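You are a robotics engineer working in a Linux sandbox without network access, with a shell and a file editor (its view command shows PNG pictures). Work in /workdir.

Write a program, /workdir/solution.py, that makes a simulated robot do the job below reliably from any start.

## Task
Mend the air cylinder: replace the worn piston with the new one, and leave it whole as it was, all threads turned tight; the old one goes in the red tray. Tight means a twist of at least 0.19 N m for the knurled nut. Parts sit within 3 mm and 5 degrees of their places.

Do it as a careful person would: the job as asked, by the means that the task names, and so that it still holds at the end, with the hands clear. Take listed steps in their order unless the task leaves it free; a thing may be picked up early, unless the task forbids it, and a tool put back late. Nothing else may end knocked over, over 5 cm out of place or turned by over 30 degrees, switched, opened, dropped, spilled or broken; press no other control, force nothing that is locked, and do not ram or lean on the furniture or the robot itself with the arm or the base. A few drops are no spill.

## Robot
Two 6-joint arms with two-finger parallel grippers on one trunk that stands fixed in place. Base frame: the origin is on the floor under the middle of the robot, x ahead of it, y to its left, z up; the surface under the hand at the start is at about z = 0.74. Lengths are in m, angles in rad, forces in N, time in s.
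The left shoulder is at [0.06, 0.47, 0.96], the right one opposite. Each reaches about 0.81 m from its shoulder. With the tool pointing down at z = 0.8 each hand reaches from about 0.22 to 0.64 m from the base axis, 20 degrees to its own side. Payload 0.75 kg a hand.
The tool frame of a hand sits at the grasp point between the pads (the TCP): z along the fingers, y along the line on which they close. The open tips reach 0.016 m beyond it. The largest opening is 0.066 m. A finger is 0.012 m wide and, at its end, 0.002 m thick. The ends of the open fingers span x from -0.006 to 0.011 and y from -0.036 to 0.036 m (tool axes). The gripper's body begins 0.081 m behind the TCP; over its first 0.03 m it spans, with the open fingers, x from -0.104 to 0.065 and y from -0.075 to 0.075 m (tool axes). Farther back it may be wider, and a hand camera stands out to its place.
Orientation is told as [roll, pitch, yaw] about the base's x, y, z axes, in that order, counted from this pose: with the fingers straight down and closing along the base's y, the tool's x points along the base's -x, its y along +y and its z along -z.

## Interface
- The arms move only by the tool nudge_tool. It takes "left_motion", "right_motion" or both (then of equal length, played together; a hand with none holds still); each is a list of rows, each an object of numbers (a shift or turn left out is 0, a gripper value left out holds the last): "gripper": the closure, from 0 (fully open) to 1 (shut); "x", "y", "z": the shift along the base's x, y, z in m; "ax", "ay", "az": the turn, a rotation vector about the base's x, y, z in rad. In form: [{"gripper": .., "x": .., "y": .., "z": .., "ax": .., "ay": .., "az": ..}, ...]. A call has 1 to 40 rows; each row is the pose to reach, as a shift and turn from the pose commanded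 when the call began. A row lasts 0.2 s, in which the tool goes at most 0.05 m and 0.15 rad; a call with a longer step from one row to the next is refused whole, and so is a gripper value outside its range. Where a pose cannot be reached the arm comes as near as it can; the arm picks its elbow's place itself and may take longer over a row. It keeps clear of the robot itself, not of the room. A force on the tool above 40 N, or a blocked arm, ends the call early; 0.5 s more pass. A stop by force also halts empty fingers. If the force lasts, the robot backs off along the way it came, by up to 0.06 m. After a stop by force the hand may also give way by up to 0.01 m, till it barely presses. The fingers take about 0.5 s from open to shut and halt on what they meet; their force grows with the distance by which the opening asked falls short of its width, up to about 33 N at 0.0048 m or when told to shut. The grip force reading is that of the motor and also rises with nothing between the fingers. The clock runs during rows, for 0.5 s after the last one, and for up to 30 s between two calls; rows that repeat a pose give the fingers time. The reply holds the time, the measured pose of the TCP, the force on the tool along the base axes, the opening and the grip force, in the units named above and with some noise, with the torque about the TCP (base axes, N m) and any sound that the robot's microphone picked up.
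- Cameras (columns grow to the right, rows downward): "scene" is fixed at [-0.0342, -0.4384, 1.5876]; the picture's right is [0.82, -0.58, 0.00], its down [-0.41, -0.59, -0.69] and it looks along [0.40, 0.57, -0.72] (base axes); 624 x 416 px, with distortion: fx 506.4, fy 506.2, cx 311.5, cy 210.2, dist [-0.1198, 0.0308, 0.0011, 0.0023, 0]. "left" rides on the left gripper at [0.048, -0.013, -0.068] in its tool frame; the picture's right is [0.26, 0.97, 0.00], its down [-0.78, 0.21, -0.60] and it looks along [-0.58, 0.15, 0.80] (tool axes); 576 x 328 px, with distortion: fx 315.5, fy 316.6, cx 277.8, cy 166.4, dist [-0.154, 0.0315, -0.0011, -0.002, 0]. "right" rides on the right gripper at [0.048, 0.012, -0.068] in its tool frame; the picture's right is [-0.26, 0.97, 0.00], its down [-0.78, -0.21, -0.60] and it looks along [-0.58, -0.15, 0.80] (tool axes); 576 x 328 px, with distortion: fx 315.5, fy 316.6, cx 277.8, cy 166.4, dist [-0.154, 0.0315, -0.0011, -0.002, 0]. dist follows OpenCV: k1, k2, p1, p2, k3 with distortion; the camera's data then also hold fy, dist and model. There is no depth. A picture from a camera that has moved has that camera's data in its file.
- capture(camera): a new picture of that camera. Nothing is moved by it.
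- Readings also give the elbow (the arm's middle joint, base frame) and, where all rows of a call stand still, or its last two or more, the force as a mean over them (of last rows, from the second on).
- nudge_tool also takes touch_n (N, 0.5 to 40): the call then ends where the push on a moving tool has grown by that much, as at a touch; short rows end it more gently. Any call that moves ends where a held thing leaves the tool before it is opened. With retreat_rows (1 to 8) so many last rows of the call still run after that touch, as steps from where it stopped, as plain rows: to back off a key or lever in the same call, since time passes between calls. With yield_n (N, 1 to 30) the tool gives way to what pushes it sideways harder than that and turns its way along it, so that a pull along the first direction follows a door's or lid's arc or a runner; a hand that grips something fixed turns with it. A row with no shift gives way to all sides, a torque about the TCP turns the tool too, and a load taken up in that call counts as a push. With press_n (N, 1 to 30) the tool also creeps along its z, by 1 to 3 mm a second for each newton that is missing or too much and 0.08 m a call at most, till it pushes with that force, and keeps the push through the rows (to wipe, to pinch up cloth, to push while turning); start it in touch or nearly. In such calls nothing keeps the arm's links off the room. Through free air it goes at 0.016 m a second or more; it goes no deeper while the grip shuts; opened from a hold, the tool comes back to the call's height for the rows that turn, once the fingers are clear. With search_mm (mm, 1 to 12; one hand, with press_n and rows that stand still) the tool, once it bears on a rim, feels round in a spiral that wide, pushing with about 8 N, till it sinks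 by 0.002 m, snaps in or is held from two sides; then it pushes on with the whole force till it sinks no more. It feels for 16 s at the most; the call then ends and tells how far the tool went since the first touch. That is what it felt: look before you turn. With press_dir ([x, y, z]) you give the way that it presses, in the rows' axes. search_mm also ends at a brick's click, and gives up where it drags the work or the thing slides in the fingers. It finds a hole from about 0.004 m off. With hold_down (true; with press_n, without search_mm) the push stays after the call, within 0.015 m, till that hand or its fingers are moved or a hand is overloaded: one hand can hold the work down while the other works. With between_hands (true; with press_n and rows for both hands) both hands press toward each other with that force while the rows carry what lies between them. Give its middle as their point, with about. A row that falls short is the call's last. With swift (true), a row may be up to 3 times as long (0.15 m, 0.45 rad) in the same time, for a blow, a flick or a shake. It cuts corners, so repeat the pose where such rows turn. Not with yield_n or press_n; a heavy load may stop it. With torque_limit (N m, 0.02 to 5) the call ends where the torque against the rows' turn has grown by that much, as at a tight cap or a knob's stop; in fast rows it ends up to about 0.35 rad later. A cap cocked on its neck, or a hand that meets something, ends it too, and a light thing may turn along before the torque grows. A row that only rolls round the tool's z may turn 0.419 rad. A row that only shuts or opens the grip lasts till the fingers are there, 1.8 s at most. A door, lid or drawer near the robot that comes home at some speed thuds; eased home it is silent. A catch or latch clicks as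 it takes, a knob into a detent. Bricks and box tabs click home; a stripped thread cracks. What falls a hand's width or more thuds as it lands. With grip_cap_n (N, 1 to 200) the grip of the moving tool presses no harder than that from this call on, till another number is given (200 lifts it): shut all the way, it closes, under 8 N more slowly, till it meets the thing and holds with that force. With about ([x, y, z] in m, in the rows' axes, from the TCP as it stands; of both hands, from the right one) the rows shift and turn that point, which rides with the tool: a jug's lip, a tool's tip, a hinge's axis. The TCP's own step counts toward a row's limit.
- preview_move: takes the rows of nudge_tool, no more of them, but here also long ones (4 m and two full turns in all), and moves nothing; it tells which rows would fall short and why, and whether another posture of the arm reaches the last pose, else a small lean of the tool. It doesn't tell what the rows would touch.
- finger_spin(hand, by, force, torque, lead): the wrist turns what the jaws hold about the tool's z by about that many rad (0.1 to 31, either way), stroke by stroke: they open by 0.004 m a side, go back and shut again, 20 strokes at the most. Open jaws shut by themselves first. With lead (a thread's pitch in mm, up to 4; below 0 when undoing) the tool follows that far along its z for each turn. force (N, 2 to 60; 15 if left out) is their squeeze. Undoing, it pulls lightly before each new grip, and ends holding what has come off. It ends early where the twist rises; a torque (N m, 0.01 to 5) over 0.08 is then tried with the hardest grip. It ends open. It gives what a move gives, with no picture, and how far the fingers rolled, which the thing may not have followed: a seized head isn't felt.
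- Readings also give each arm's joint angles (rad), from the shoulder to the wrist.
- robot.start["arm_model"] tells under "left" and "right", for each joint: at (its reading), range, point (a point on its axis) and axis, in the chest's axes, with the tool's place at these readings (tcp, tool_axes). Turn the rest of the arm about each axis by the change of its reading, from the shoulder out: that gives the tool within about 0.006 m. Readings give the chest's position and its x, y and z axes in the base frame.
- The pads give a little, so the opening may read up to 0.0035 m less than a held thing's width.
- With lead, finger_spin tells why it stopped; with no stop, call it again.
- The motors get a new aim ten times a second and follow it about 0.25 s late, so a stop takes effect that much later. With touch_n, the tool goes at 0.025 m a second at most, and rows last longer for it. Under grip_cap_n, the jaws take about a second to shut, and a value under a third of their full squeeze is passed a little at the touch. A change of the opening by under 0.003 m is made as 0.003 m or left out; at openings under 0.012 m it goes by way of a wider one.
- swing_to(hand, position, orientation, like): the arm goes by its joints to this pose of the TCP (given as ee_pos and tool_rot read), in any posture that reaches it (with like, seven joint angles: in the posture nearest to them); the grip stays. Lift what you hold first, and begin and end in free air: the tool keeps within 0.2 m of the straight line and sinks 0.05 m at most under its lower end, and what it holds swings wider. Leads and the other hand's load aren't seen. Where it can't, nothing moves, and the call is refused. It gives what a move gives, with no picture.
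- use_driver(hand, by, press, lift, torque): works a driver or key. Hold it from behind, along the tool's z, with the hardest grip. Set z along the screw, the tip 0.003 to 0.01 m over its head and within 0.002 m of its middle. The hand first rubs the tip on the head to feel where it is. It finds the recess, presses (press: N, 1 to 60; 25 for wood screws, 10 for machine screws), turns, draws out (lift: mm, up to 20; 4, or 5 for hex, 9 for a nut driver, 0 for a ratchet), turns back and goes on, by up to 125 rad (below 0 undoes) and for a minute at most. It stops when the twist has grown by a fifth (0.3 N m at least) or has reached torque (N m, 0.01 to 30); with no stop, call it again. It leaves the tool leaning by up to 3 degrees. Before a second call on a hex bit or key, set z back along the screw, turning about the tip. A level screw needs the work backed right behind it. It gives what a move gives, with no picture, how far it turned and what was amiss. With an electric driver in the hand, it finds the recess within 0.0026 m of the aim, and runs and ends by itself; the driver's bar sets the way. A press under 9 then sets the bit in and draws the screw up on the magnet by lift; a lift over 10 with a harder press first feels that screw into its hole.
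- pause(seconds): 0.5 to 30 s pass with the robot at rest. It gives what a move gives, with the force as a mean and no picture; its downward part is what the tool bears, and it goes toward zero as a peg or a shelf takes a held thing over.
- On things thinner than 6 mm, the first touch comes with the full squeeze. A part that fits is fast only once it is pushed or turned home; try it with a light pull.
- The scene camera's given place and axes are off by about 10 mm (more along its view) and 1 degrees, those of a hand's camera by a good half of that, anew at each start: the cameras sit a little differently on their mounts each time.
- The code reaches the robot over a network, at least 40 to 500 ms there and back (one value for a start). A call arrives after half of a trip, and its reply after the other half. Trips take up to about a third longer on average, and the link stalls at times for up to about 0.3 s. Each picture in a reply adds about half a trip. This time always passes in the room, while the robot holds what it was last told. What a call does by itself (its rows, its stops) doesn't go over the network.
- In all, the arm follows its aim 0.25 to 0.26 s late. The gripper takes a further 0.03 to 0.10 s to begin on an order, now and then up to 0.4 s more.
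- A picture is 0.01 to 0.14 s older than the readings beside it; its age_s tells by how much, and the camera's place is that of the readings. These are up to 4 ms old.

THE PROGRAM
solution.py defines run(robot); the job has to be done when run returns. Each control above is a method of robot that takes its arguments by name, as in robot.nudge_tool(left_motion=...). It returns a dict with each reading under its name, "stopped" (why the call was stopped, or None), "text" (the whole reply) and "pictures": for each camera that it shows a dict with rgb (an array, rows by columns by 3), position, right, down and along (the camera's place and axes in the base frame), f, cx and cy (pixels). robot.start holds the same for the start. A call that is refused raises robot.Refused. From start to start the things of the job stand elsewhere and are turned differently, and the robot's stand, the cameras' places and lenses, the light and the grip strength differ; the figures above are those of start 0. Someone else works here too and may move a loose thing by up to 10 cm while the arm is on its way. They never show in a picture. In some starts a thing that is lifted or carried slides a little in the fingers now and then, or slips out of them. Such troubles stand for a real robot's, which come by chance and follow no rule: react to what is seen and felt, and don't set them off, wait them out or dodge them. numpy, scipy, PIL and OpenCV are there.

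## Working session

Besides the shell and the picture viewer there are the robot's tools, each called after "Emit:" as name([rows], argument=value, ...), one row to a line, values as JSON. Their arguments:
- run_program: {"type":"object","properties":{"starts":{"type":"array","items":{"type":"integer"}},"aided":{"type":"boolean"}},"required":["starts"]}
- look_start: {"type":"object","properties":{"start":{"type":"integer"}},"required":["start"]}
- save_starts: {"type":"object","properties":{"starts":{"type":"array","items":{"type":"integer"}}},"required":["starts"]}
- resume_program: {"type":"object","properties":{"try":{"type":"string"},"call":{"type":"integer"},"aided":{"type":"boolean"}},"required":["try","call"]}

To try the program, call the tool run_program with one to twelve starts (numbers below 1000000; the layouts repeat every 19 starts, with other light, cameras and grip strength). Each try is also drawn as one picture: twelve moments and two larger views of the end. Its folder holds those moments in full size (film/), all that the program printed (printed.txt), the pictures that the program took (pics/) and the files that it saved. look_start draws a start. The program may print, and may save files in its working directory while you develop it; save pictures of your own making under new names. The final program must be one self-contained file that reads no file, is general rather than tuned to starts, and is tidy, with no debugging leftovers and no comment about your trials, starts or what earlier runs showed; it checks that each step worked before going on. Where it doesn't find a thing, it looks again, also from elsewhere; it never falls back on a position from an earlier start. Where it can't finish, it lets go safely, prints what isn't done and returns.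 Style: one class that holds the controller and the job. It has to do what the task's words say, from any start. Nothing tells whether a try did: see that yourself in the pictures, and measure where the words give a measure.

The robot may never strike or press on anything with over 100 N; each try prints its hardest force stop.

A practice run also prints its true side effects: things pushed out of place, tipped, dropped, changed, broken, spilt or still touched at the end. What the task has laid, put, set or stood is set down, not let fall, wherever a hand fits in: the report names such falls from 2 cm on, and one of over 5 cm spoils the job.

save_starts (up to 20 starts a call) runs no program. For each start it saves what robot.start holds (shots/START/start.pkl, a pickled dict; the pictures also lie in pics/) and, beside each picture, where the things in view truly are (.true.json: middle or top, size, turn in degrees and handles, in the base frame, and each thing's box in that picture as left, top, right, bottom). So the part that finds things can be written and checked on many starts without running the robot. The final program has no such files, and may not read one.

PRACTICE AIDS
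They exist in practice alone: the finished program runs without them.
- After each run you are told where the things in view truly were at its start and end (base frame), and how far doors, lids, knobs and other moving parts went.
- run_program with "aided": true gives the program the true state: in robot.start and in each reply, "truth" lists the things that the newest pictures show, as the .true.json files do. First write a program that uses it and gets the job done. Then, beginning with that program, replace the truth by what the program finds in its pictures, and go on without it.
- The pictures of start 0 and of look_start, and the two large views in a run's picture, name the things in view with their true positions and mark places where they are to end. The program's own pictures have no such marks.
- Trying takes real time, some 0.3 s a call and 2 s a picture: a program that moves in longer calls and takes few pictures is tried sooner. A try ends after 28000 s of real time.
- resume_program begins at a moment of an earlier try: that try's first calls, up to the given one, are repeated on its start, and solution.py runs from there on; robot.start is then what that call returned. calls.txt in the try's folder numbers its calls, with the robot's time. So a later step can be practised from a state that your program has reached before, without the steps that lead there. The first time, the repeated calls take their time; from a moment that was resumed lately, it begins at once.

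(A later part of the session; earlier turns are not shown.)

```bash
cd /workdir; sed -n 1,420p src/e_job.py
```

```text
    # ------------------------------------------------------------------------------ finding things

    def note_bench(self, view):
        self.bench |= is_bench(top_view(view, TABLE), self.cylinder[:3, 3])
        cells = cv2.findNonZero(cv2.morphologyEx(self.bench.astype(np.uint8), cv2.MORPH_OPEN, np.ones((9, 9))))
        if cells is not None:
            whole = cv2.fillConvexPoly(np.zeros(self.bench.shape, np.uint8), cv2.convexHull(cells), 1)
            self.inland = cv2.distanceTransform(whole, cv2.DIST_L2, 5) * CELL

    def sweep(self, middle, radius):
        """Pictures of the bench round a point: from above it, from afar, then from all round."""
        for step in [np.zeros(3)] + [radius * heading(angle) for angle in np.arange(6) * np.pi / 3]:
            point = np.r_[np.clip((middle + step)[0], 0.28, 0.56), np.clip((middle + step)[1], -0.35, 0.35), TABLE]
            hand = min(HANDS, key=lambda hand: norm(point - self.shoulder(hand)))
            if any(arm.part for arm in self.arms.values()):
                break
            self.travel(hand, self.view_pose(hand, point, 0.28), FULL_OPENING)
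            yield self.look(hand)
            if not step.any():
                yield from self.overview()

    def find_cylinder(self):
        """Find the cylinder in an overview, and confirm it from close by with both hands."""
        middle = (self.shoulder("left") + self.shoulder("right")) / 2 + (0.36, 0, 0)
        for view in chain(self.overview(), [self.start_view()], self.sweep(middle, 0.17)):
            places = scan_places(view, TABLE + HEAD_TOP, middle, 0.35)
            for yaws in ((0,), np.arange(1, 12) * np.pi / 12):
                poses = [frame(place, turn(yaw * UP)) for place in places for yaw in yaws]
                fit = fit_standing(view, self.cylinder_shapes(), poses, 22, [0.01, 0.01, 0.015, 0.03, 0.03, 0.1])
                if fit.score > 0.6 and fit.count > 300:
                    self.cylinder = levelled(fit.place, TABLE + HEAD_TOP)
                    for part in self.nuts + [self.head, self.worn]:
                        part.pose = self.cylinder @ part.seat
                    if all(self.calibrate_arm(hand) for hand in HANDS):
                        return
                    for arm in self.arms.values():
                        arm.sightings, arm.errors, arm.covariance = [], np.zeros(15), np.linalg.inv(arm.belief)
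                    break
        raise RuntimeError("the cylinder is not to be found")

    def covers(self, part):
        return [(self.cylinder_shapes(), self.cylinder)] + self.loose_shapes(part)

    def unhidden(self, view, nut, height):
        """The pixels in which a nut at this height could show."""
        others = [(other.shapes, other.pose) for other in self.nuts if other is not nut]
        return (view.free > 0) & ~covered(view, self.covers(nut) if height < TABLE + 0.04 else others)

    def plausibility(self, view, part, height, wrong=()):
        """A measure, 0 to 1, for poses at this height: can the part be there, off the wrong points; does it look so?"""
        bench = bench_colour(view, self.cylinder[:3, 3])
        usable = self.unhidden(view, part, height) if part.name == "nut" else None

        def measure(pose):
            middle, outline = apply(pose, part.contact * UP), apply(pose, part.outline)
            away = middle - self.cylinder[:3, 3]
            if away[0] > 0.25 or abs(away[1]) > 0.37 or norm(away[:2]) > 0.39:
                return 0.0
            if any(norm((middle - point)[:2]) < 0.012 for point in wrong):
                return 0.0
            if height > TABLE + 0.04 and apart(pose, self.cylinder) > 0.065:
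                return 0.0
            if agrees(part, pose) and is_sound(part):
                return 1.0
            if gaps(outline, [(BODY + COVER * self.head.seated, self.cylinder)]).min() < -0.008:
                return 0.0
            return float(has_tone(view, part, pose, bench)) if usable is None else darkness(view, part, pose, usable)

        return measure

    def fit_resting(self, view, part, points, stance, reach, wrong=()):
        """The best fit of a part that rests in this stance within reach, in pixels, of one of these level points."""
        (tilt, leeway), spin = stance, bearing((self.cylinder if part.pose is None else part.pose)[:3, 0])
        yaws = np.arange(0, 2 * np.pi, 3 * part.swing / np.sin(tilt)) if tilt else part.yaws
        spread = spread_about(frame(part.contact * UP, turn((0, -tilt, 0))),
                              [0.006, 0.006, 0.001 + 0.04 * leeway, leeway, leeway, 0.2])
        things, plausibility, fits = self.covers(part), self.plausibility(view, part, points[0][2], wrong), []
        for some in np.array_split(yaws, 4 if tilt else 1):
            poses = [resting(part, point, turn((spin + yaw) * UP) @ turn((0, tilt, 0)))
                     for point, yaw in product(points, some)]
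            fits.append(fit_standing(view, part.shapes, poses, reach, spread, things, plausibility))
            fits[-1].score -= 0.4 * leeway
        return max(fits, key=merit)

    def spot_nut(self, view, nut, wrong):
        """About where a view shows a nut that has strayed, on the bench or on the head, or None."""
        away = (GRID - self.cylinder[:3, 3])[..., :2]
        radius, strayed = np.linalg.norm(away, axis=-1), np.linalg.norm((GRID - middle_of(nut))[..., :2], axis=-1)
        on_head = GRID[(np.abs(away).max(-1) < 0.05) & (radius > 0.027)] + self.cylinder[2, 3] * UP
        near = (self.inland > 0) & (away[..., 0] < 0.19) & (radius < 0.35) & (strayed < 0.18 + 0.08 * nut.searches)
        best = (0.55, None)
        for points in filter(len, (GRID[near] + TABLE * UP, on_head)):
            score = spottiness(view, points, self.unhidden(view, nut, points[0, 2]))
            score -= 0.5 * np.linalg.norm(points - middle_of(nut), axis=1)
            for point in wrong:
                score[np.linalg.norm((points - point)[:, :2], axis=1) < 0.015] = 0
            if score.max() > best[0]:
                peak = (score > score.max() - 0.1) & (np.linalg.norm(points - points[score.argmax()], axis=1) < 0.015)
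                best = (score.max(), frame(points[peak].mean(0)))
        return best[1]

    def scan(self, view, part, wrong=(), stances=3):
        """The pose of a part that is somewhere in a view, on the bench or on the cylinder, or None."""
        if part.name == "nut":
            return self.spot_nut(view, part, wrong)
        for stance in part.stances[:stances]:
            middle, radius = (self.cylinder, 0.42) if stance is part.stances[0] else (part.pose, 0.2)
            levels = [scan_places(view, TABLE, middle[:3, 3], radius)]
            if part.dropped:
                steps = (-0.033, 0, 0.033)
                levels.append(apply(self.cylinder, list(product(steps, steps, [part.ledge + part.foot]))))
            for points in filter(len, levels):
                fit = self.fit_resting(view, part, points, stance, 22, wrong)
                if fit.score > 0.62 and merit(fit) > part.least:
                    return fit.place
        return None

    def fit_near(self, view, part):
        """The pose of a part near its last known place, on the cylinder or on the bench, or None."""
        heights, fits = [TABLE], []
        if apart(part.pose, self.cylinder) < 0.09:
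            for height in part.stops:
                fits.append(fit_standing(view, part.shapes[part.sunk:], [raised(self.cylinder @ part.seat, height)], 0,
                                         [0.0007, 0.0007, 0.003, 0.015, 0.015, 0.02], self.covers(part)))
                fits[-1].score += 0.08
            heights.append(self.cylinder[2, 3] + part.ledge + part.foot)
        if max([fit.score for fit in fits], default=0) < 0.8:
            options = [self.fit_resting(view, part, [np.r_[middle_of(part)[:2], height]], stance, 50)
                       for height, stance in product(heights, part.stances)]
            if tilt_of(part.pose) > 0.08 and part.name != "nut":
                options.append(fit_standing(view, part.shapes, [part.pose], 50, [0.005] * 3 + [0.05] * 3,
                                            self.covers(part), self.plausibility(view, part, TABLE)))
                options[-1].score -= 0.05
            fit = max(options, key=merit)
            if is_upright(fit.place):       # a nut on its top looks much like an upright one, but not the reverse
                fit = max(options, key=lambda fit: merit(fit) * (1.42 if fit.place[2, 2] < -0.9 else 1))
            fits.append(fit if merit(fit) > part.least else no_fit(None))
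        fit = max(fits, key=lambda fit: fit.score * (fit.count > 25))
        return fit.place if fit.score > (0.56 if part.dropped else 0.6) and fit.count > 25 else None

    def look_pose(self, hand, part, lean):
        """A pose clear of all else from which the hand's camera sees all of a part: as a rule, short of the grip."""
        grasp, things = self.grasp_pose(hand, part, lean), self.obstacles(part)
        if part.dropped and is_toppled(part):
            pose = self.view_pose(hand, apply(part.pose, part.outline.mean(0)), 0.17)
        elif not is_upright(part.pose) or abs(slant(inverse(grasp) @ part.pose) - lean) > 0.25:
            pose = grasp @ frame((0, 0, -0.045))
        else:
            pose = shifted(grasp, 0.05 * UP - part.contact * (0.2 + np.sin(tilt_of(grasp))) * heading(yaw_of(grasp)))
        pose = self.reachable(hand, pose)
        while gaps(apply(pose, part.hand), things).min() < 0.003:
            pose = self.reachable(hand, raised(pose, 0.01))
        return pose

    def locate(self, part, plan):
        """Bring a hand above a part and fix the part's pose; returns the plan made for it there."""
        part.seated, known, wrong = False, part.pose, []
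        views = chain(self.sweep(part.pose[:3, 3], 0.12), self.sweep(self.cylinder[:3, 3], 0.24))
        try:
            for _ in range(12):
                trip = plan(part) if is_sound(part) else self.trip_to_look(part)
                self.travel(trip.hand, self.look_pose(trip.hand, part, min(trip.lean, MAX_LEAN)), part.span + 0.004)
                view = self.look(trip.hand)
                if apart(part.pose, self.cylinder) < 0.09:
                    self.sight_cylinder(view)
                pose = self.fit_near(view, part)
                if pose is not None:
                    known, part.searches = pose, 0
                    if agrees(part, pose):
                        return trip
                else:
                    wrong += [middle_of(part)] * (part.pose is not known)
                    part.pose = known
                    scans = (self.scan(other, part, wrong) for other in chain([view], views))
                    pose = next((found for found in scans if found is not None), None)
                    if pose is None:
                        break
                    part.dropped |= part.name == "nut"
                part.pose = pose
                part.dropped |= is_toppled(part)
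        finally:
            part.pose = known
        part.searches += 1
        raise RuntimeError("the %s is not to be found" % part.name)

    def blanked(self, view):
        """The view without the worn piston, whose colour is much like the bench's."""
        corners = apply(inverse(view.pose) @ self.worn.pose, 1.08 * self.worn.shapes[0].corners)
        view.free[silhouette(view, [corners])] = 0
        return view

    def watch(self):
        """Note from afar whether the tray or the new piston has been moved."""
        views = self.overview()
        if on_bench(self.new):
            places = [scan_places(view, TABLE, self.new.pose[:3, 3], 0.16) for view in views]
            fit = max([self.fit_resting(view, self.new, points, self.new.stances[0], 22)
                       for view, points in zip(views, places) if len(points)] + [no_fit(None)], key=merit)
            if fit.score > 0.7 and 0.008 < apart(fit.place, self.new.pose) < 0.13:
                self.new.pose = fit.place
        pose = fit_tray([self.blanked(view) for view in views], self.tray[:3, 3], self.tray)
        self.tray = self.tray if pose is None else pose

    def find_tray(self, views):
        """Fix the tray's pose from these views, or from more if they leave it in doubt."""
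        middle = (self.cylinder if self.tray is None else self.tray)[:3, 3]
        for more in chain([[]], ([view] for view in self.sweep(middle, 0.2))):
            views = views + more
            pose = fit_tray([self.blanked(view) for view in views], middle, self.tray)
            if pose is not None:
                self.tray = pose
                return
        raise RuntimeError("the red tray is not to be found")

    # ------------------------------------------------------------------------------ planning

    def obstacles(self, part):
        return self.covers(part) + [(TRAY, self.tray)]

    def height_on_seat(self, part, pose=None):
        """How far above its seat a part is, or infinity if it is not on that seat's axis."""
        seat, pose = self.cylinder @ part.seat, part.pose if pose is None else pose
        if pose is None or apart(pose, seat) > 0.003 or pose[2, 3] < seat[2, 3] - 0.005 or not is_upright(pose):
            return np.inf
        return pose[2, 3] - seat[2, 3]

    def on_axis(self, part, pose=None):
        return self.height_on_seat(part, pose) < np.inf

    def home(self, part):
        """Where a part is to end."""
        return raised(self.tray, TRAY_FLOOR) if part is self.worn else self.cylinder @ part.seat

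    def lean_at(self, hand, part, pose, lifting):
        """The least lean with which an arm takes a part from this pose, or only lowers it there."""
        lift, sway = 0.03, 0.0
        if self.on_axis(part, pose):
            pose, lift, sway, lifting = self.cylinder @ part.seat, part.draw, part.sway, True
        point = pose[:3, 3] + (part.tips + TIP) * UP
        return max(self.least_lean(hand, point + lift * UP) + sway,
                   self.least_lean(hand, point, part.weight * lifting), 0.0)

    def trip(self, part, start, end):
        """The arm and the lean that serve best to take a part from one pose to another."""
        trips = []
        for hand, arm in self.arms.items():
            lean = max(self.lean_at(hand, part, start, True), self.lean_at(hand, part, end, False))
            past_rod = heading(self.outward(hand, self.cylinder[:3, 3])) @ self.cylinder[:3, :3] @ part.seat[:3, 3]
            cost = (lean * (1 + 30 * max(past_rod, 0)) + 0.1 * norm(start[:3, 3] - self.shoulder(hand))
                    + 0.5 * max(norm(end[:2, 3] - self.shoulder(hand)[:2]) - 0.56, 0)
                    + 0.015 * arm.parked + 0.05 * arm.setbacks)
            trips.append(Record(hand=hand, lean=lean, cost=cost, place=end, home=False))
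        return min(trips, key=lambda trip: trip.cost)

    def trip_to_look(self, part):
        return self.trip(part, part.pose, part.pose)

    def trip_aside(self, part):
        """The trip to that free place which makes both it and the later trip home easiest."""
        options = []
        for place in self.free_places(part, self.cylinder):
            there, onward = self.trip(part, part.pose, place), self.trip(part, place, self.home(part))
            there.cost += (onward.cost + 2 * max(onward.lean - MAX_LEAN, 0) + self.exposure(part, place)
                           + 0.3 * abs(apart(place, self.cylinder) - part.away))
            there.onward = onward.lean
            options.append(there)
        if not options:
            raise RuntimeError("there is no free place for the %s" % part.name)
        return min(options, key=lambda trip: trip.cost)

    def trip_home(self, part):
        """The trip home or, where that takes too much lean, to a place from which it takes less."""
        direct = self.trip(part, part.pose, self.home(part))
        direct.home = True
        if direct.lean > MAX_LEAN:
            with suppress(RuntimeError):
                aside = self.trip_aside(part)
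                if aside.onward < direct.lean - 0.1:
                    return aside
        return direct

    def exposure(self, part, place):
        """A cost for places so near the bench's edge that a part which falls there might go over it."""
        return 2 * max(part.margin - self.inland[cell_of(place[:3, 3])], 0)

    def grasp_pose(self, hand, part, lean):
        """The tool's pose for gripping a part, clear of other things; after setbacks, another than the best."""
        out, things, fitted = self.outward(hand, part.pose[:3, 3]), self.obstacles(part), self.on_axis(part)
        if part is self.head:
            askew = bearing(part.pose[:3, 0]) - bearing(self.cylinder[:3, 0])
            yaws = [self.outward(hand, self.cylinder[:3, 3]) + askew]
        else:
            yaws = [out] if fitted else out + SWINGS[np.abs(SWINGS) * lean < 0.25]
        poses = [self.reachable(hand, gripping(part, tool_pose(UP, yaw, lean)[:3, :3]), middle_of(part))
                 for yaw in yaws]
        poses.sort(key=lambda pose: round(crowding(part, pose, things) + 0.01 * (tilt_of(pose) - lean), 3))
        if fitted:
            return poses[0]
        usual = poses if is_upright(part.pose) and not is_toppled(part) else []
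        options = (pose for pose in chain(usual, self.other_grasps(hand, part))
                   if gaps(apply(pose, part.hand[4:]), things).min() > 0.002 and self.can_reach(hand, pose))
        return [poses[0], *islice(options, 1 + self.arms[hand].setbacks // 2)][-1]

    def other_grasps(self, hand, part):
        """Grips from all sides on a fallen or cramped part: first those that have room and let it be stood up."""
        things, axis, options = self.obstacles(part), part.pose[:3, 2], []
        for yaw, lean, side in product(bearing(axis) + np.arange(16) * np.pi / 8, (0.06, 0.35, 0.62, 0.75), (1, -1)):
            along = tool_pose(UP, yaw, lean)[:3, 2]
            across = side * np.cross(along, axis) / max(norm(np.cross(along, axis)), 1e-9)
            if abs(across[2]) < 0.36 and across.any():
                pose = gripping(part, np.c_[np.cross(across, along), across, along])
                held = slant(inverse(pose) @ part.pose)
                cost = crowding(part, pose, things) + crowding(part, pose @ frame((0, 0, -0.045)), things)
                cost += 0.02 * abs(held - np.clip(held, *part.leans)) + 0.02 * abs(across[2]) + 0.003 * lean
                options.append((cost + 0.001 * angle_between(pose, self.true_pose(hand)), pose))
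        yield from (pose for _, pose in sorted(options, key=lambda option: option[0]))

    def carrying(self, hand, target, yaw=None):
        """The tool's pose that puts the held part at the target; a round part may be turned to suit the yaw."""
        arm = self.arms[hand]
        pose = target @ inverse(arm.grip)
        if arm.part is not self.head:
            yaw = self.outward(hand, target[:3, 3]) if yaw is None else yaw
            pose = turned_about(pose, target[:3, 3], (yaw - yaw_of(pose)) * UP)
        return self.reachable(hand, pose, apply(target, arm.part.foot * UP))

    def placing(self, hand, place, yaw):
        """The tool's pose that rests the held part on a place: upright if it can lean so far, else on side or top."""
        arm = self.arms[hand]
        wanted = wrap(slant(arm.grip) - np.array([0, 1, -1, 2]) * np.pi / 2)
        leans = wanted.clip(*arm.part.leans)
        lean = leans[np.abs(wanted - leans).clip(min=0.4).argmin()]
        axes = (tool_pose(UP, yaw, lean) @ arm.grip)[:3, :3]
        return resting(arm.part, apply(place, arm.part.foot * UP), axes) @ inverse(arm.grip)

    def free_places(self, part, near):
        """Poses in which the part would stand on bare bench, clear of all else, the nearest to a pose first."""
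        cells = GRID[::2, ::2] + TABLE * UP
        room = cv2.distanceTransform(self.bench.astype(np.uint8), cv2.DIST_L2, 5)[::2, ::2] * CELL
        beside = np.abs(cells[..., 1] - self.cylinder[1, 3]) < 0.365 - max(part.half, 0.04)
        ahead = (cells[..., 0] > 0.26 + part.half / 2) & (cells[..., 0] < self.cylinder[0, 3] + 0.1)
        cells = cells[(room > max(part.half, 0.03)) & beside & ahead]
        things = self.obstacles(part) + [(shapes, pose) for shapes, pose in self.reserved if shapes is not part.shapes]
        cells = cells[gaps(cells + 0.008 * UP, things) > max(part.half + 0.012, 0.04)]
        corners = (part.shapes[0].corners[::2] * (1, 1, 0) + 0.008 * UP) @ self.cylinder[:3, :3].T
        cells = cells[gaps(cells[:, None] + corners, things).min(1) > 0.01] - part.foot * UP
        order = np.linalg.norm(cells - near[:3, 3], axis=1).argsort()
        return [frame(cell, self.cylinder[:3, :3]) for cell in cells[order]]

    # ------------------------------------------------------------------------------ handling

    def pick(self, hand, part, lean):
        """Grip a located part and lift it free."""
        arm, fitted = self.arms[hand], self.on_axis(part)
        if fitted and part.name == "nut":
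            self.unscrew(hand, part)
        else:
            grasp = self.grasp_pose(hand, part, lean)
            if not fitted and gaps(apply(grasp, part.hand), [(self.cylinder_shapes(), self.cylinder)]).min() < 0:
                raise RuntimeError("there is no room to grip the %s" % part.name)
            above = self.reachable(hand, raised(grasp, 0.03))
            if angle_between(above, self.true_pose(hand)) > 0.6 or is_toppled(part):
                self.travel(hand, above)
            self.move(hand, above, grasp, speed=0.06, opening=part.span, learn=True)
            self.set_opening(hand, 0.0)
        if not self.holds(hand, part):
            raise RuntimeError("the fingers missed the %s" % part.name)
        grip = inverse(self.true_pose(hand)) @ part.pose
        arm.part, arm.load = part, part.weight
        for other in self.arms.values():
            other.setbacks = 0
        arm.grip = shifted(grip, (0, -apply(grip, part.contact * UP)[1], 0))
        pose = self.true_pose(hand)
        nearer = max(self.moment(hand, pose, arm.load) - arm.strength - 0.02, 0) / 2
        if nearer and not fitted:
            self.move(hand, shifted(pose, -nearer * heading(self.outward(hand, pose[:3, 3]))), speed=0.03)
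        lift = 0.03 if is_upright(part.pose) else 0.02 + part.contact
        if fitted and part.name == "nut":
            self.move(hand, *self.side_way(hand, yaw_of(pose) - self.outward(hand, part.pose[:3, 3])), speed=0.06)
        else:
            self.rise(hand, max(part.draw - self.height_on_seat(part), lift), 0.04)
        self.measure_grip(hand)

    def measure_grip(self, hand):
        """See how the held part now lies in the fingers; returns the picture."""
        arm, view = self.arms[hand], self.look(hand)
        part, back = arm.part, inverse(self.mount(hand))
        contact = apply(arm.grip, part.contact * UP)
        spread = spread_about(inverse(arm.grip) @ frame(contact), [0.003, 0.0008, 0.003, 0.02, part.swing, 0.02])

        def edges_at(pose):
            return visible_edges(view, part.shapes, pose)

        def pivoted(steps, grips):
            return [back @ turned_about(grip, contact, (0, step * part.swing, 0)) for grip in grips for step in steps]

        fits = [fit_edges(view, edges_at, guess, spread, (6, 4, 3, 2, 2))
                for guess in pivoted((0, -1, 1, -2, 2, -3, 3), [arm.grip])]
        if max(fit.score for fit in fits) < 0.75:
            swung = pivoted(np.arange(-0.9, 0.91, part.swing) / part.swing,
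                            [raised(arm.grip, slide) for slide in (-0.004, 0, 0.004, 0.008)])
            slid = pivoted(range(-2, 3), [arm.grip @ frame(-slide * UP) for slide in
                                          np.arange(0.008, part.outline[:, 2].max() - part.tips, 0.003)])
            fits += [fit_edges(view, edges_at, guess, spread)
                     for guesses in (swung, slid) for guess in slide_edges(view, edges_at, guesses, 24, 6)]
        believed = back @ arm.grip
        fit = max(fits, key=lambda fit: merit(fit) * (1 - 0.012 * angle_between(fit.pose, believed) / part.swing))
        if fit.score > 0.45:
            arm.grip = inverse(back) @ fit.pose
            part.pose = self.true_pose(hand) @ arm.grip
        return view

    def release(self, hand):
        """Hand the part's weight over, open the fingers and draw them off."""
        arm = self.arms[hand]
        part, arm.load = arm.part, 0.0
        if part.weight:
            self.move(hand, self.true_pose(hand))
        arm.part, part.dropped = None, False
```

```bash
cd /workdir; sed -n 421,800p src/e_job.py
```

```text
        self.set_opening(hand, part.span)
        self.rise(hand, 0.05)

    def set_down(self, hand, place, yaw, leeway=0.007):
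        """Lower the held part onto a place and release it; a place where that fails is not used again."""
        def hovering(height):
            return self.reachable(hand, raised(self.placing(hand, place, yaw), height), place[:3, 3] + height * UP)

        part = self.arms[hand].part
        try:
            self.travel(hand, hovering(0.035))
            self.measure_grip(hand)
            for _ in range(2):
                self.move(hand, hovering(-0.002), speed=0.03)
                if heights_of(part).min() < place[2, 3] + part.foot + leeway:
                    return self.release(hand)
            raise RuntimeError("something is in the way of the %s" % part.name)
        finally:
            if self.arms[hand].part and apart(part.pose, place) < 0.03:
                self.bench &= np.linalg.norm((GRID - place[:3, 3])[..., :2], axis=-1) > 0.01

    def put_aside(self, hand, near):
        """Rest the held part on a free place near a pose, with room for the next grip, which may have to right it."""
        self.watch()
        arm, best = self.arms[hand], (np.inf, None, None)
        things = self.obstacles(arm.part)
        for place, swing in product(self.free_places(arm.part, near), SWINGS):
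            yaw = self.outward(hand, place[:3, 3]) + swing
            cost = apart(place, near) + 0.02 * abs(swing) + self.exposure(arm.part, place)
            if cost < best[0]:
                poses = [self.placing(hand, place, yaw)]
                rest = poses[0] @ arm.grip
                if not is_upright(rest):
                    poses.append(tool_pose(place[:3, 3] + TIP * UP, bearing(-rest[:3, 2]), arm.part.leans[1]))
                elif arm.part is not self.head:
                    lean = self.lean_at(hand, arm.part, place, False)
                    poses.append(tool_pose(apply(place, (arm.part.tips + TIP) * UP), yaw, lean))
                excess = max(max(self.stretch(hand, pose) for pose in poses) - STRETCH, 0)
                clearance = gaps(apply(rest, arm.part.outline), things).min()
                cost += 5 * excess + np.interp(clearance, (0, 0.008, 0.02), (0.5, 0.03, 0))
                if excess < 0.03 and cost < best[0]:
                    cost += 20 * sum(crowding(arm.part, pose, things) for pose in poses)
                    leant = (self.reachable(hand, pose, place[:3, 3]) for pose in poses)
                    if cost < best[0] and self.can_reach(hand, *leant):
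                        best = (cost, place, yaw)
        if best[1] is None:
            raise RuntimeError("there is no free place for the %s" % arm.part.name)
        self.set_down(hand, *best[1:])

    def let_go(self, hand):
        """Lower the held part onto whatever is under it, and release it."""
        part = self.arms[hand].part
        with suppress(RuntimeError):
            for _ in range(int((heights_of(part).min() - TABLE) / 0.008) + 2):
                goal = raised(self.true_pose(hand), -0.008)
                self.move(hand, goal, speed=0.04)
                if self.true_pose(hand)[2, 3] > goal[2, 3] + 0.006:
                    break
        if self.arms[hand].part:
            self.release(hand)
        part.dropped = True

    def back_out(self, hand):
        """Lift the held part clear of where it is, and see how it lies in the fingers."""
        part = self.arms[hand].part
        over = self.cylinder[2, 3] + part.seat[2, 3] + part.draw - part.pose[2, 3]
        self.rise(hand, max(over, 0.01) if apart(part.pose, self.cylinder) < 0.09 else 0.02, 0.04)
        self.measure_grip(hand)

    def recover(self):
        """After a mishap, stand whatever the hands still hold on the bench and draw them off."""
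        for hand, arm in self.arms.items():
            for _ in range(2):
                with suppress(RuntimeError):
                    if arm.part:
                        self.back_out(hand)
                        self.put_aside(hand, arm.part.pose)
            with suppress(RuntimeError):
                if arm.part:
                    self.let_go(hand)
                elif not arm.parked:
                    arm.setbacks += 1
                    self.anchor(hand)
                    self.set_opening(hand, max(self.opening(hand) + 0.008, STROKE_OPENING))
                    self.rise(hand, 0.05)

    def persist(self, attempt, aim):
        """Repeat an attempt, recovering from mishaps, till it tells that it has succeeded."""
        for _ in range(TRIES):
            trouble = "it did not work to " + aim
            try:
                if attempt():
                    return
            except RuntimeError as mishap:
                trouble = mishap
                self.recover()
            if any(part.searches > 2 for part in self.parts):
                break
        raise RuntimeError(trouble)

    def bring(self, part, plan, arrived, put_home=None):
        """Take a part to where it belongs, as often as it takes for it to be seen there."""
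        def attempt():
            there = is_sound(part) and arrived()
            trip = self.locate(part, self.trip_to_look if there else plan)
            if is_sound(part) and arrived():
                return True
            if not there:
                self.pick(trip.hand, part, trip.lean)
                if trip.home and abs(slant(self.arms[trip.hand].grip) - trip.lean) < 0.3:
                    put_home(trip.hand, part)
                else:
                    self.put_aside(trip.hand, part.pose if trip.home else trip.place)
            return False

        self.persist(attempt, "move the " + part.name)

    def align(self, hand, height):
        """Hold the part upright this far above its seat, after a fresh look at both."""
        part = self.arms[hand].part
        self.sight_cylinder(self.measure_grip(hand))
        if tilt_of(self.carrying(hand, raised(self.cylinder @ part.seat, height)) @ self.arms[hand].grip) > 0.1:
            raise RuntimeError("the %s has tilted in the fingers" % part.name)
        self.move(hand, self.carrying(hand, raised(self.cylinder @ part.seat, height)), speed=0.04)

    def pass_rim(self, hand, rim, depth, wiggle):
        """Lower the held part past a rim that it may catch on, this far above its seat; feel round if it does."""
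        part = self.arms[hand].part
        target = raised(self.cylinder @ part.seat, rim - depth)
        for attempt in range(3):
            if attempt:
                self.move(hand, self.carrying(hand, raised(target, depth + 0.008)), speed=0.04)
                self.align(hand, rim + 0.004)
            self.move(hand, self.carrying(hand, target), speed=0.02)
            for size in (0.0, 0.5 * wiggle, wiggle):
                if size:
                    circle_round = [target @ frame(size * heading(angle), turn(12 * size * np.sin(1.5 * angle) * UP))
                                    for angle in np.linspace(0, 4 * np.pi, 25)]
                    self.follow(hand, [self.carrying(hand, pose) for pose in circle_round + [target]])
                if part.pose[2, 3] < target[2, 3] + depth - 0.0035:
                    return
        raise RuntimeError("the %s does not go in" % part.name)

    # ------------------------------------------------------------------------------ the nuts

    def nut_height(self, nut):
        return float(np.clip(nut.pose[2, 3] - self.cylinder[2, 3], 0, THREAD))

    def side_way(self, hand, swing=0.0):
        """The tool's poses, turned by swing, with the held nut just over its stud and beside the cylinder."""
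        over = raised(self.cylinder @ self.arms[hand].part.seat, STUD_TOP + 0.007)
        beside = shifted(over, (0, np.copysign(0.068, over[1, 3] - self.cylinder[1, 3]), 0.012))
        return [self.carrying(hand, pose, self.outward(hand, pose[:3, 3]) + swing) for pose in (over, beside)]

    def embracing(self, hand, nut):
        """The tool's pose with the fingers centred on a nut that sits on its stud, and the wrist wound as it is."""
        nut.pose = raised(self.cylinder @ nut.seat, self.nut_height(nut))
        lean = self.lean_at(hand, nut, nut.pose, True)
        pose = gripping(nut, tool_pose(UP, self.outward(hand, nut.pose[:3, 3]), lean)[:3, :3], aside=0.0)
        pose = raised(pose, max(0.005 + 0.008 * lean - self.nut_height(nut), 0))
        return pose @ frame(axes=turn((self.arms[hand].angles[5] - self.solve(hand, pose)[5]) * UP))

    def settle(self, hand, goal):
        """Go to a pose, and correct for what is missed."""
        for _ in range(3):
            miss = self.true_pose(hand)[:3, 3] - goal[:3, 3]
            if norm(miss[:2]) < 0.002 and abs(miss[2]) < 0.0028:
                return
            self.move(hand, goal, speed=0.04)

    def stroke(self, hand, nut, start, end, push=0.0, **options):
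        """Wind the wrist back to start above a nut, clear of the piston rod, then grip and roll to end."""
        above = self.reachable(hand, raised(self.embracing(hand, nut), 0.017))
        self.move(hand, above, speed=0.08, opening=STROKE_OPENING)
        if not self.roll(hand, start):
            raise RuntimeError("the %s wrist was held up" % hand)
        self.settle(hand, self.embracing(hand, nut))
        self.roll(hand, end, opening=0.0, rise=0.6 * LEAD * (start - end) - push, **options)
        if not self.holds(hand, nut):
            raise RuntimeError("the fingers came off a nut")
        nut.pose = raised(nut.pose, LEAD * (start - self.arms[hand].angles[5]))

    def unscrew(self, hand, nut):
        """Turn a nut till a light pull lifts it; it ends gripped."""
        for _ in range(12):
            self.stroke(hand, nut, SWEEP, -SWEEP)
            if self.nut_height(nut) > THREAD - 0.0003:
                before = self.true_pose(hand)
                self.rise(hand, 0.015, 0.04)
                lifted = self.true_pose(hand)[2, 3] - before[2, 3]
                if lifted > 0.0065 and self.reading[hand + "_ft_force"][2] > -10:
                    nut.pose = raised(self.cylinder @ nut.seat, THREAD + lifted)
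                    return
                self.move(hand, before, speed=0.04)
        raise RuntimeError("a nut does not come off")

    def run_on(self, hand, nut):
        """Set the held nut on its stud and, unless that is left to the other arm, run it down to near the head."""
        arm, seat = self.arms[hand], self.cylinder @ nut.seat
        self.travel(hand, self.side_way(hand)[1])
        self.sight_cylinder(self.measure_grip(hand))
        self.move(hand, self.side_way(hand)[0], speed=0.06)
        self.align(hand, STUD_TOP + 0.006)
        self.pass_rim(hand, STUD_TOP, STUD_TOP - THREAD + 0.001, 0.002)
        arm.part, nut.pose = None, raised(seat, THREAD)
        steep = self.lean_at(hand, nut, seat, True) < 0.25 or self.trip_to_look(nut).hand == hand
        for count in range(8):
            half = min((self.nut_height(nut) - 0.0005) / LEAD / 2, SWEEP)
            if half > 0.3 and steep:
                self.stroke(hand, nut, -half, half, push=0.004 * (count == 0), torque_limit=0.2)
        self.rise(hand, 0.05, opening=STROKE_OPENING)

    def twist(self, hand):
        """The twist that the wrist exerts, from its motor and from how far it lags behind its command."""
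        arm = self.arms[hand]
        return ((arm.command[5] - arm.sag[5] - arm.angles[5]) * STIFFNESS[5] + self.reading[hand + "_ft_torque"][2]) / 2

    def tighten(self, nut, twist):
        """Turn a nut till it resists with this twist, or the grip slips at a high one; notes how far it gave."""
        self.fit(nut, self.run_on)
        hand = self.trip_to_look(nut).hand
        arm, nut.gave = self.arms[hand], 0.0
        for _ in range(8):
            self.stroke(hand, nut, -1.0, -1.0)
            felt = [0.0]
            while arm.command[5] < 1.0:
                step = 0.08 if felt[-1] > 0.08 or nut.gave < 0.2 else 0.2
                self.roll(hand, arm.command[5] + step)
                nut.gave += step
                felt.append(self.twist(hand))
                if felt[-1] >= twist or (max(felt) > ENOUGH and np.argmax(felt) < len(felt) - 4):
                    self.roll(hand, arm.angles[5])
                    self.rise(hand, 0.05, opening=STROKE_OPENING)
                    return True
        raise RuntimeError("a nut does not get tight")

    # ------------------------------------------------------------------------------ the job

    def survey(self):
        for hand in HANDS:
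            self.anchor(hand)
            for _ in range(3):
                if self.calibrate_camera(hand):
                    break
                self.roll(hand, self.arms[hand].angles[5] + 0.4, opening=FULL_OPENING)
            self.park(hand)
        self.find_cylinder()
        sides = []
        for hand, side in zip(HANDS, (0.22, -0.2)):
            self.travel(hand, self.view_pose(hand, np.r_[self.cylinder[:2, 3] + (-0.02, side), TABLE], 0.28))
            sides.append(self.look(hand))
            self.note_bench(sides[-1])
            self.park(hand)
        for view in self.overview() + [self.start_view()]:
            spread = [0.02, 0.02, 0.012, 0.015, 0.015, 0.03]
            fit = fit_standing(view, self.cylinder_shapes(), [self.cylinder], 30, spread)
            if fit.score > 0.55 and fit.count > 200:
                self.corrections[view.camera] = self.cylinder @ inverse(fit.place)
                view.pose = self.corrections[view.camera] @ view.pose
                self.note_bench(view)
        views = self.overview()
        self.find_tray(views + sides)
        for view in chain(sides, views, self.sweep(self.cylinder[:3, 3], 0.2)):
            self.new.pose = self.scan(view, self.new, stances=1)
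            if self.new.pose is not None:
                break
        else:
            raise RuntimeError("the new piston is not to be found")
        self.reserve_places()

    def reserve_places(self):
        """Think through the ways of head and pistons, so that no nut is put where one of them has to stand."""
        poses = [part.pose for part in self.parts]
        for part, plan in ((self.head, self.trip_aside), (self.worn, self.trip_home),
                           (self.new, self.trip_home), (self.head, self.trip_home)):
            with suppress(RuntimeError):
                trip = plan(part)
                self.reserved.append((part.shapes, trip.place))
                part.pose = trip.place if plan == self.trip_aside else self.home(part)
        for part, pose in zip(self.parts, poses):
            part.pose = pose

    def take_off(self, part):
        self.bring(part, self.trip_aside, lambda: on_bench(part))

    def remove_nuts(self):
        left = list(self.nuts)
        while left:
            left.sort(key=lambda nut: self.arms[self.trip_to_look(nut).hand].parked)
            self.take_off(left.pop(0))

    def remove_head(self):
        self.take_off(self.head)
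        self.reserved = []

    def in_tray(self):
        if not on_bench(self.worn):
            return False
        self.find_tray(self.overview())
        return (np.abs(apply(inverse(self.tray), self.worn.pose[:3, 3])[:2]) < TRAY_SIZE[:2] / 2 - 0.03).all()

    def lay_in_tray(self, hand, part):
        for _ in range(4):
            tray = self.tray
            self.travel(hand, self.carrying(hand, raised(tray, TRAY_SIZE[2] + 0.03)))
            self.find_tray([self.measure_grip(hand)] + self.overview())
            if apart(tray, self.tray) < 0.012:
                break
        if tilt_of(self.carrying(hand, self.tray) @ self.arms[hand].grip) > 0.2:
            raise RuntimeError("the tray is out of the %s arm's reach" % hand)
        self.set_down(hand, self.home(part), self.outward(hand, self.tray[:3, 3]), 0.012)

    def remove_piston(self):
        self.bring(self.worn, self.trip_home, self.in_tray, self.lay_in_tray)

    def lower_piston(self, hand, part):
        seat, rim = self.cylinder @ part.seat, MOUTH_TOP - BORE_FLOOR
        self.travel(hand, self.carrying(hand, raised(seat, part.draw)))
        self.align(hand, rim + 0.014)
        self.align(hand, rim + 0.006)
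        self.pass_rim(hand, rim, 0.012, 0.005)
        self.pass_rim(hand, 0.008, 0.011, 0.003)
        self.release(hand)

    def lower_head(self, hand, part):
        self.travel(hand, self.carrying(hand, raised(self.cylinder, part.draw + 0.005)))
        self.align(hand, ROD_TOP - part.foot + 0.006)
        self.pass_rim(hand, ROD_TOP - part.foot, 0.012, 0.004)
        self.align(hand, STUD_TOP - part.foot + 0.006)
        self.pass_rim(hand, STUD_TOP - part.foot, 0.01, 0.004)
        self.pass_rim(hand, 0.007, 0.01, 0.002)
        self.release(hand)

    def fit(self, part, place):
        self.bring(part, self.trip_home, lambda: self.height_on_seat(part) < 0.003, place)

    def fit_piston(self):
        self.fit(self.new, self.lower_piston)

    def fit_head(self):
        self.fit(self.head, self.lower_head)
        self.head.seated = True

    def fit_nuts(self):
        for nut in self.nuts:
            self.fit(nut, self.run_on)

    def tighten_nuts(self):
        """Crosswise: all snug, then round after round till none gives any more."""
        for count, twist in enumerate((SNUG, TIGHT, TIGHT, TIGHT, TIGHT)):
            for nut in self.nuts:
                self.persist(lambda: self.tighten(nut, twist), "tighten a nut")
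            if count > 1 and max(nut.gave for nut in self.nuts) < 0.9:
                return

    def steps(self):
        return [("finding the parts", self.survey), ("taking off the nuts", self.remove_nuts),
                ("lifting off the head", self.remove_head), ("putting the worn piston in the tray", self.remove_piston),
                ("fitting the new piston", self.fit_piston), ("fitting the head", self.fit_head),
                ("running on the nuts", self.fit_nuts), ("tightening the nuts", self.tighten_nuts)]

    def run(self):
        steps = self.steps()
        try:
            while steps:
                steps[0][1]()
                steps.pop(0)
            print("The cylinder is mended.")
        except RuntimeError as trouble:
            print("Stopped because %s. Not done: %s." % (trouble, ", ".join(name for name, _ in steps)))
            self.recover()
        for hand in HANDS:
            with suppress(RuntimeError):
                self.park(hand)


def run(robot):
    CylinderRepair(robot).run()
```

```bash
cd /workdir; cp -r src dev/src_v10; grep -n '#45[0-9]\|#44[0-9]' runs/037_start158/dev.log | cut -c1-260 | head -50; echo; grep '^==\|^!!' runs/037_start158/dev.log | cut -c1-200 | tail -30
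```

```text
179:  #442 l rise 0.030 pos 0.9 -0.4 28.9 | tilt 0.04 q7 -0.08 | lag 0 -4 -3 0 11 2 | F 1.7 -0.4 -1.0 Mz -0.01 | open 0.0234 33.7
180:  #443 grip nut 0.71 42 19 contact [ 2.8 -0.1  6.7] axis [-0.033 -0.004] at [-41.  269.  -68.8] err [-0.1  0.  -0.3] tilt 0.7/1 F [1.7, -0.4, -1.0]
181:  #447 grip nut 0.77 46 19 contact [ 2.7 -0.   6.9] axis [-0.046 -0.017] at [ 37.1 106.1  31.1] err [-0.9 -0.1 -0.4] tilt 1.2/1 F [-2.8, 1.9, -1.2]
182:  #447 sight left True 0.80 95 -0.8 -0.1 -0.5 -2.4 1.9 1.2
183:  #449 grip nut 0.73 43 19 contact [ 2.7 -0.1  6.8] axis [-0.049 -0.017] at [38.7 37.5 22.5] err [-0.3 -0.5  1. ] tilt 0.1/1 F [-0.7, 0.8, -0.8]
184:  #449 sight left True 0.71 60 0.2 0.1 1.0 -2.4 3.6 3.2
186:  #451 l rim 5 part [-0.3  0.3  7.7] pos -0.3 0.4 1.2 | tilt 0.05 q7 -0.07 | lag 1 3 -8 -2 3 -1 | F -5.1 4.3 -7.4 Mz 0.0 | open 0.0234 32.8
187:  #456 l stroke 2.9 h=6.3 pos -0.2 -3.1 30.7 | tilt 0.05 q7 2.89 | lag -2 11 7 -4 -1 7 | F -3.7 4.1 1.4 Mz -0.03 | open 0.0237 33.3
188:!! #457 t=1164.7 nudge_tool | heard: thud

== #0 t=0.0 finding the parts cpu 1
== #61 t=138.8 taking off the nuts cpu 39
== #263 t=684.1 lifting off the head cpu 75
== #285 t=736.4 putting the worn piston in the tray cpu 81
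== #315 t=792.4 fitting the new piston cpu 85
== #361 t=916.0 fitting the head cpu 116
== #385 t=979.8 running on the nuts cpu 122
!! #457 t=1164.7 nudge_tool | heard: thud
!! #460 t=1172.3 nudge_tool | stopped in row 4 (left hand): the torque grew by the amount asked; the commanded pose is now the measured one
!! RECOVER the fingers came off a nut | persist attempt run_on stroke stroke
!! RECOVER the nut is not to be found | persist attempt locate locate
!! RECOVER the nut is not to be found | persist attempt locate locate
!! RECOVER the nut is not to be found | persist attempt locate locate
!! RECOVER the nut is not to be found | persist attempt locate locate
!! #927 t=2333.9 nudge_tool | left hand out of reach, approached as far as the arm can: row 18 (row 18: the arm can't take that pose from this posture; short by 0.021 m and 0.07 rad)
!! RECOVER the left arm was held up | persist attempt locate locate travel cross move follow follow
!! #972 t=2433.9 nudge_tool | left hand out of reach, approached as far as the arm can: row 18 (row 18: the arm can't take that pose from this posture; short by 0.021 m and 0.07 rad)
!! RECOVER the left arm was held up | persist attempt locate locate travel cross move follow follow
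!! RECOVER the nut is not to be found | persist attempt locate locate
!! RECOVER the nut is not to be found | persist attempt locate locate
!! RECOVER the nut is not to be found | run g fit_nuts fit bring persist
```

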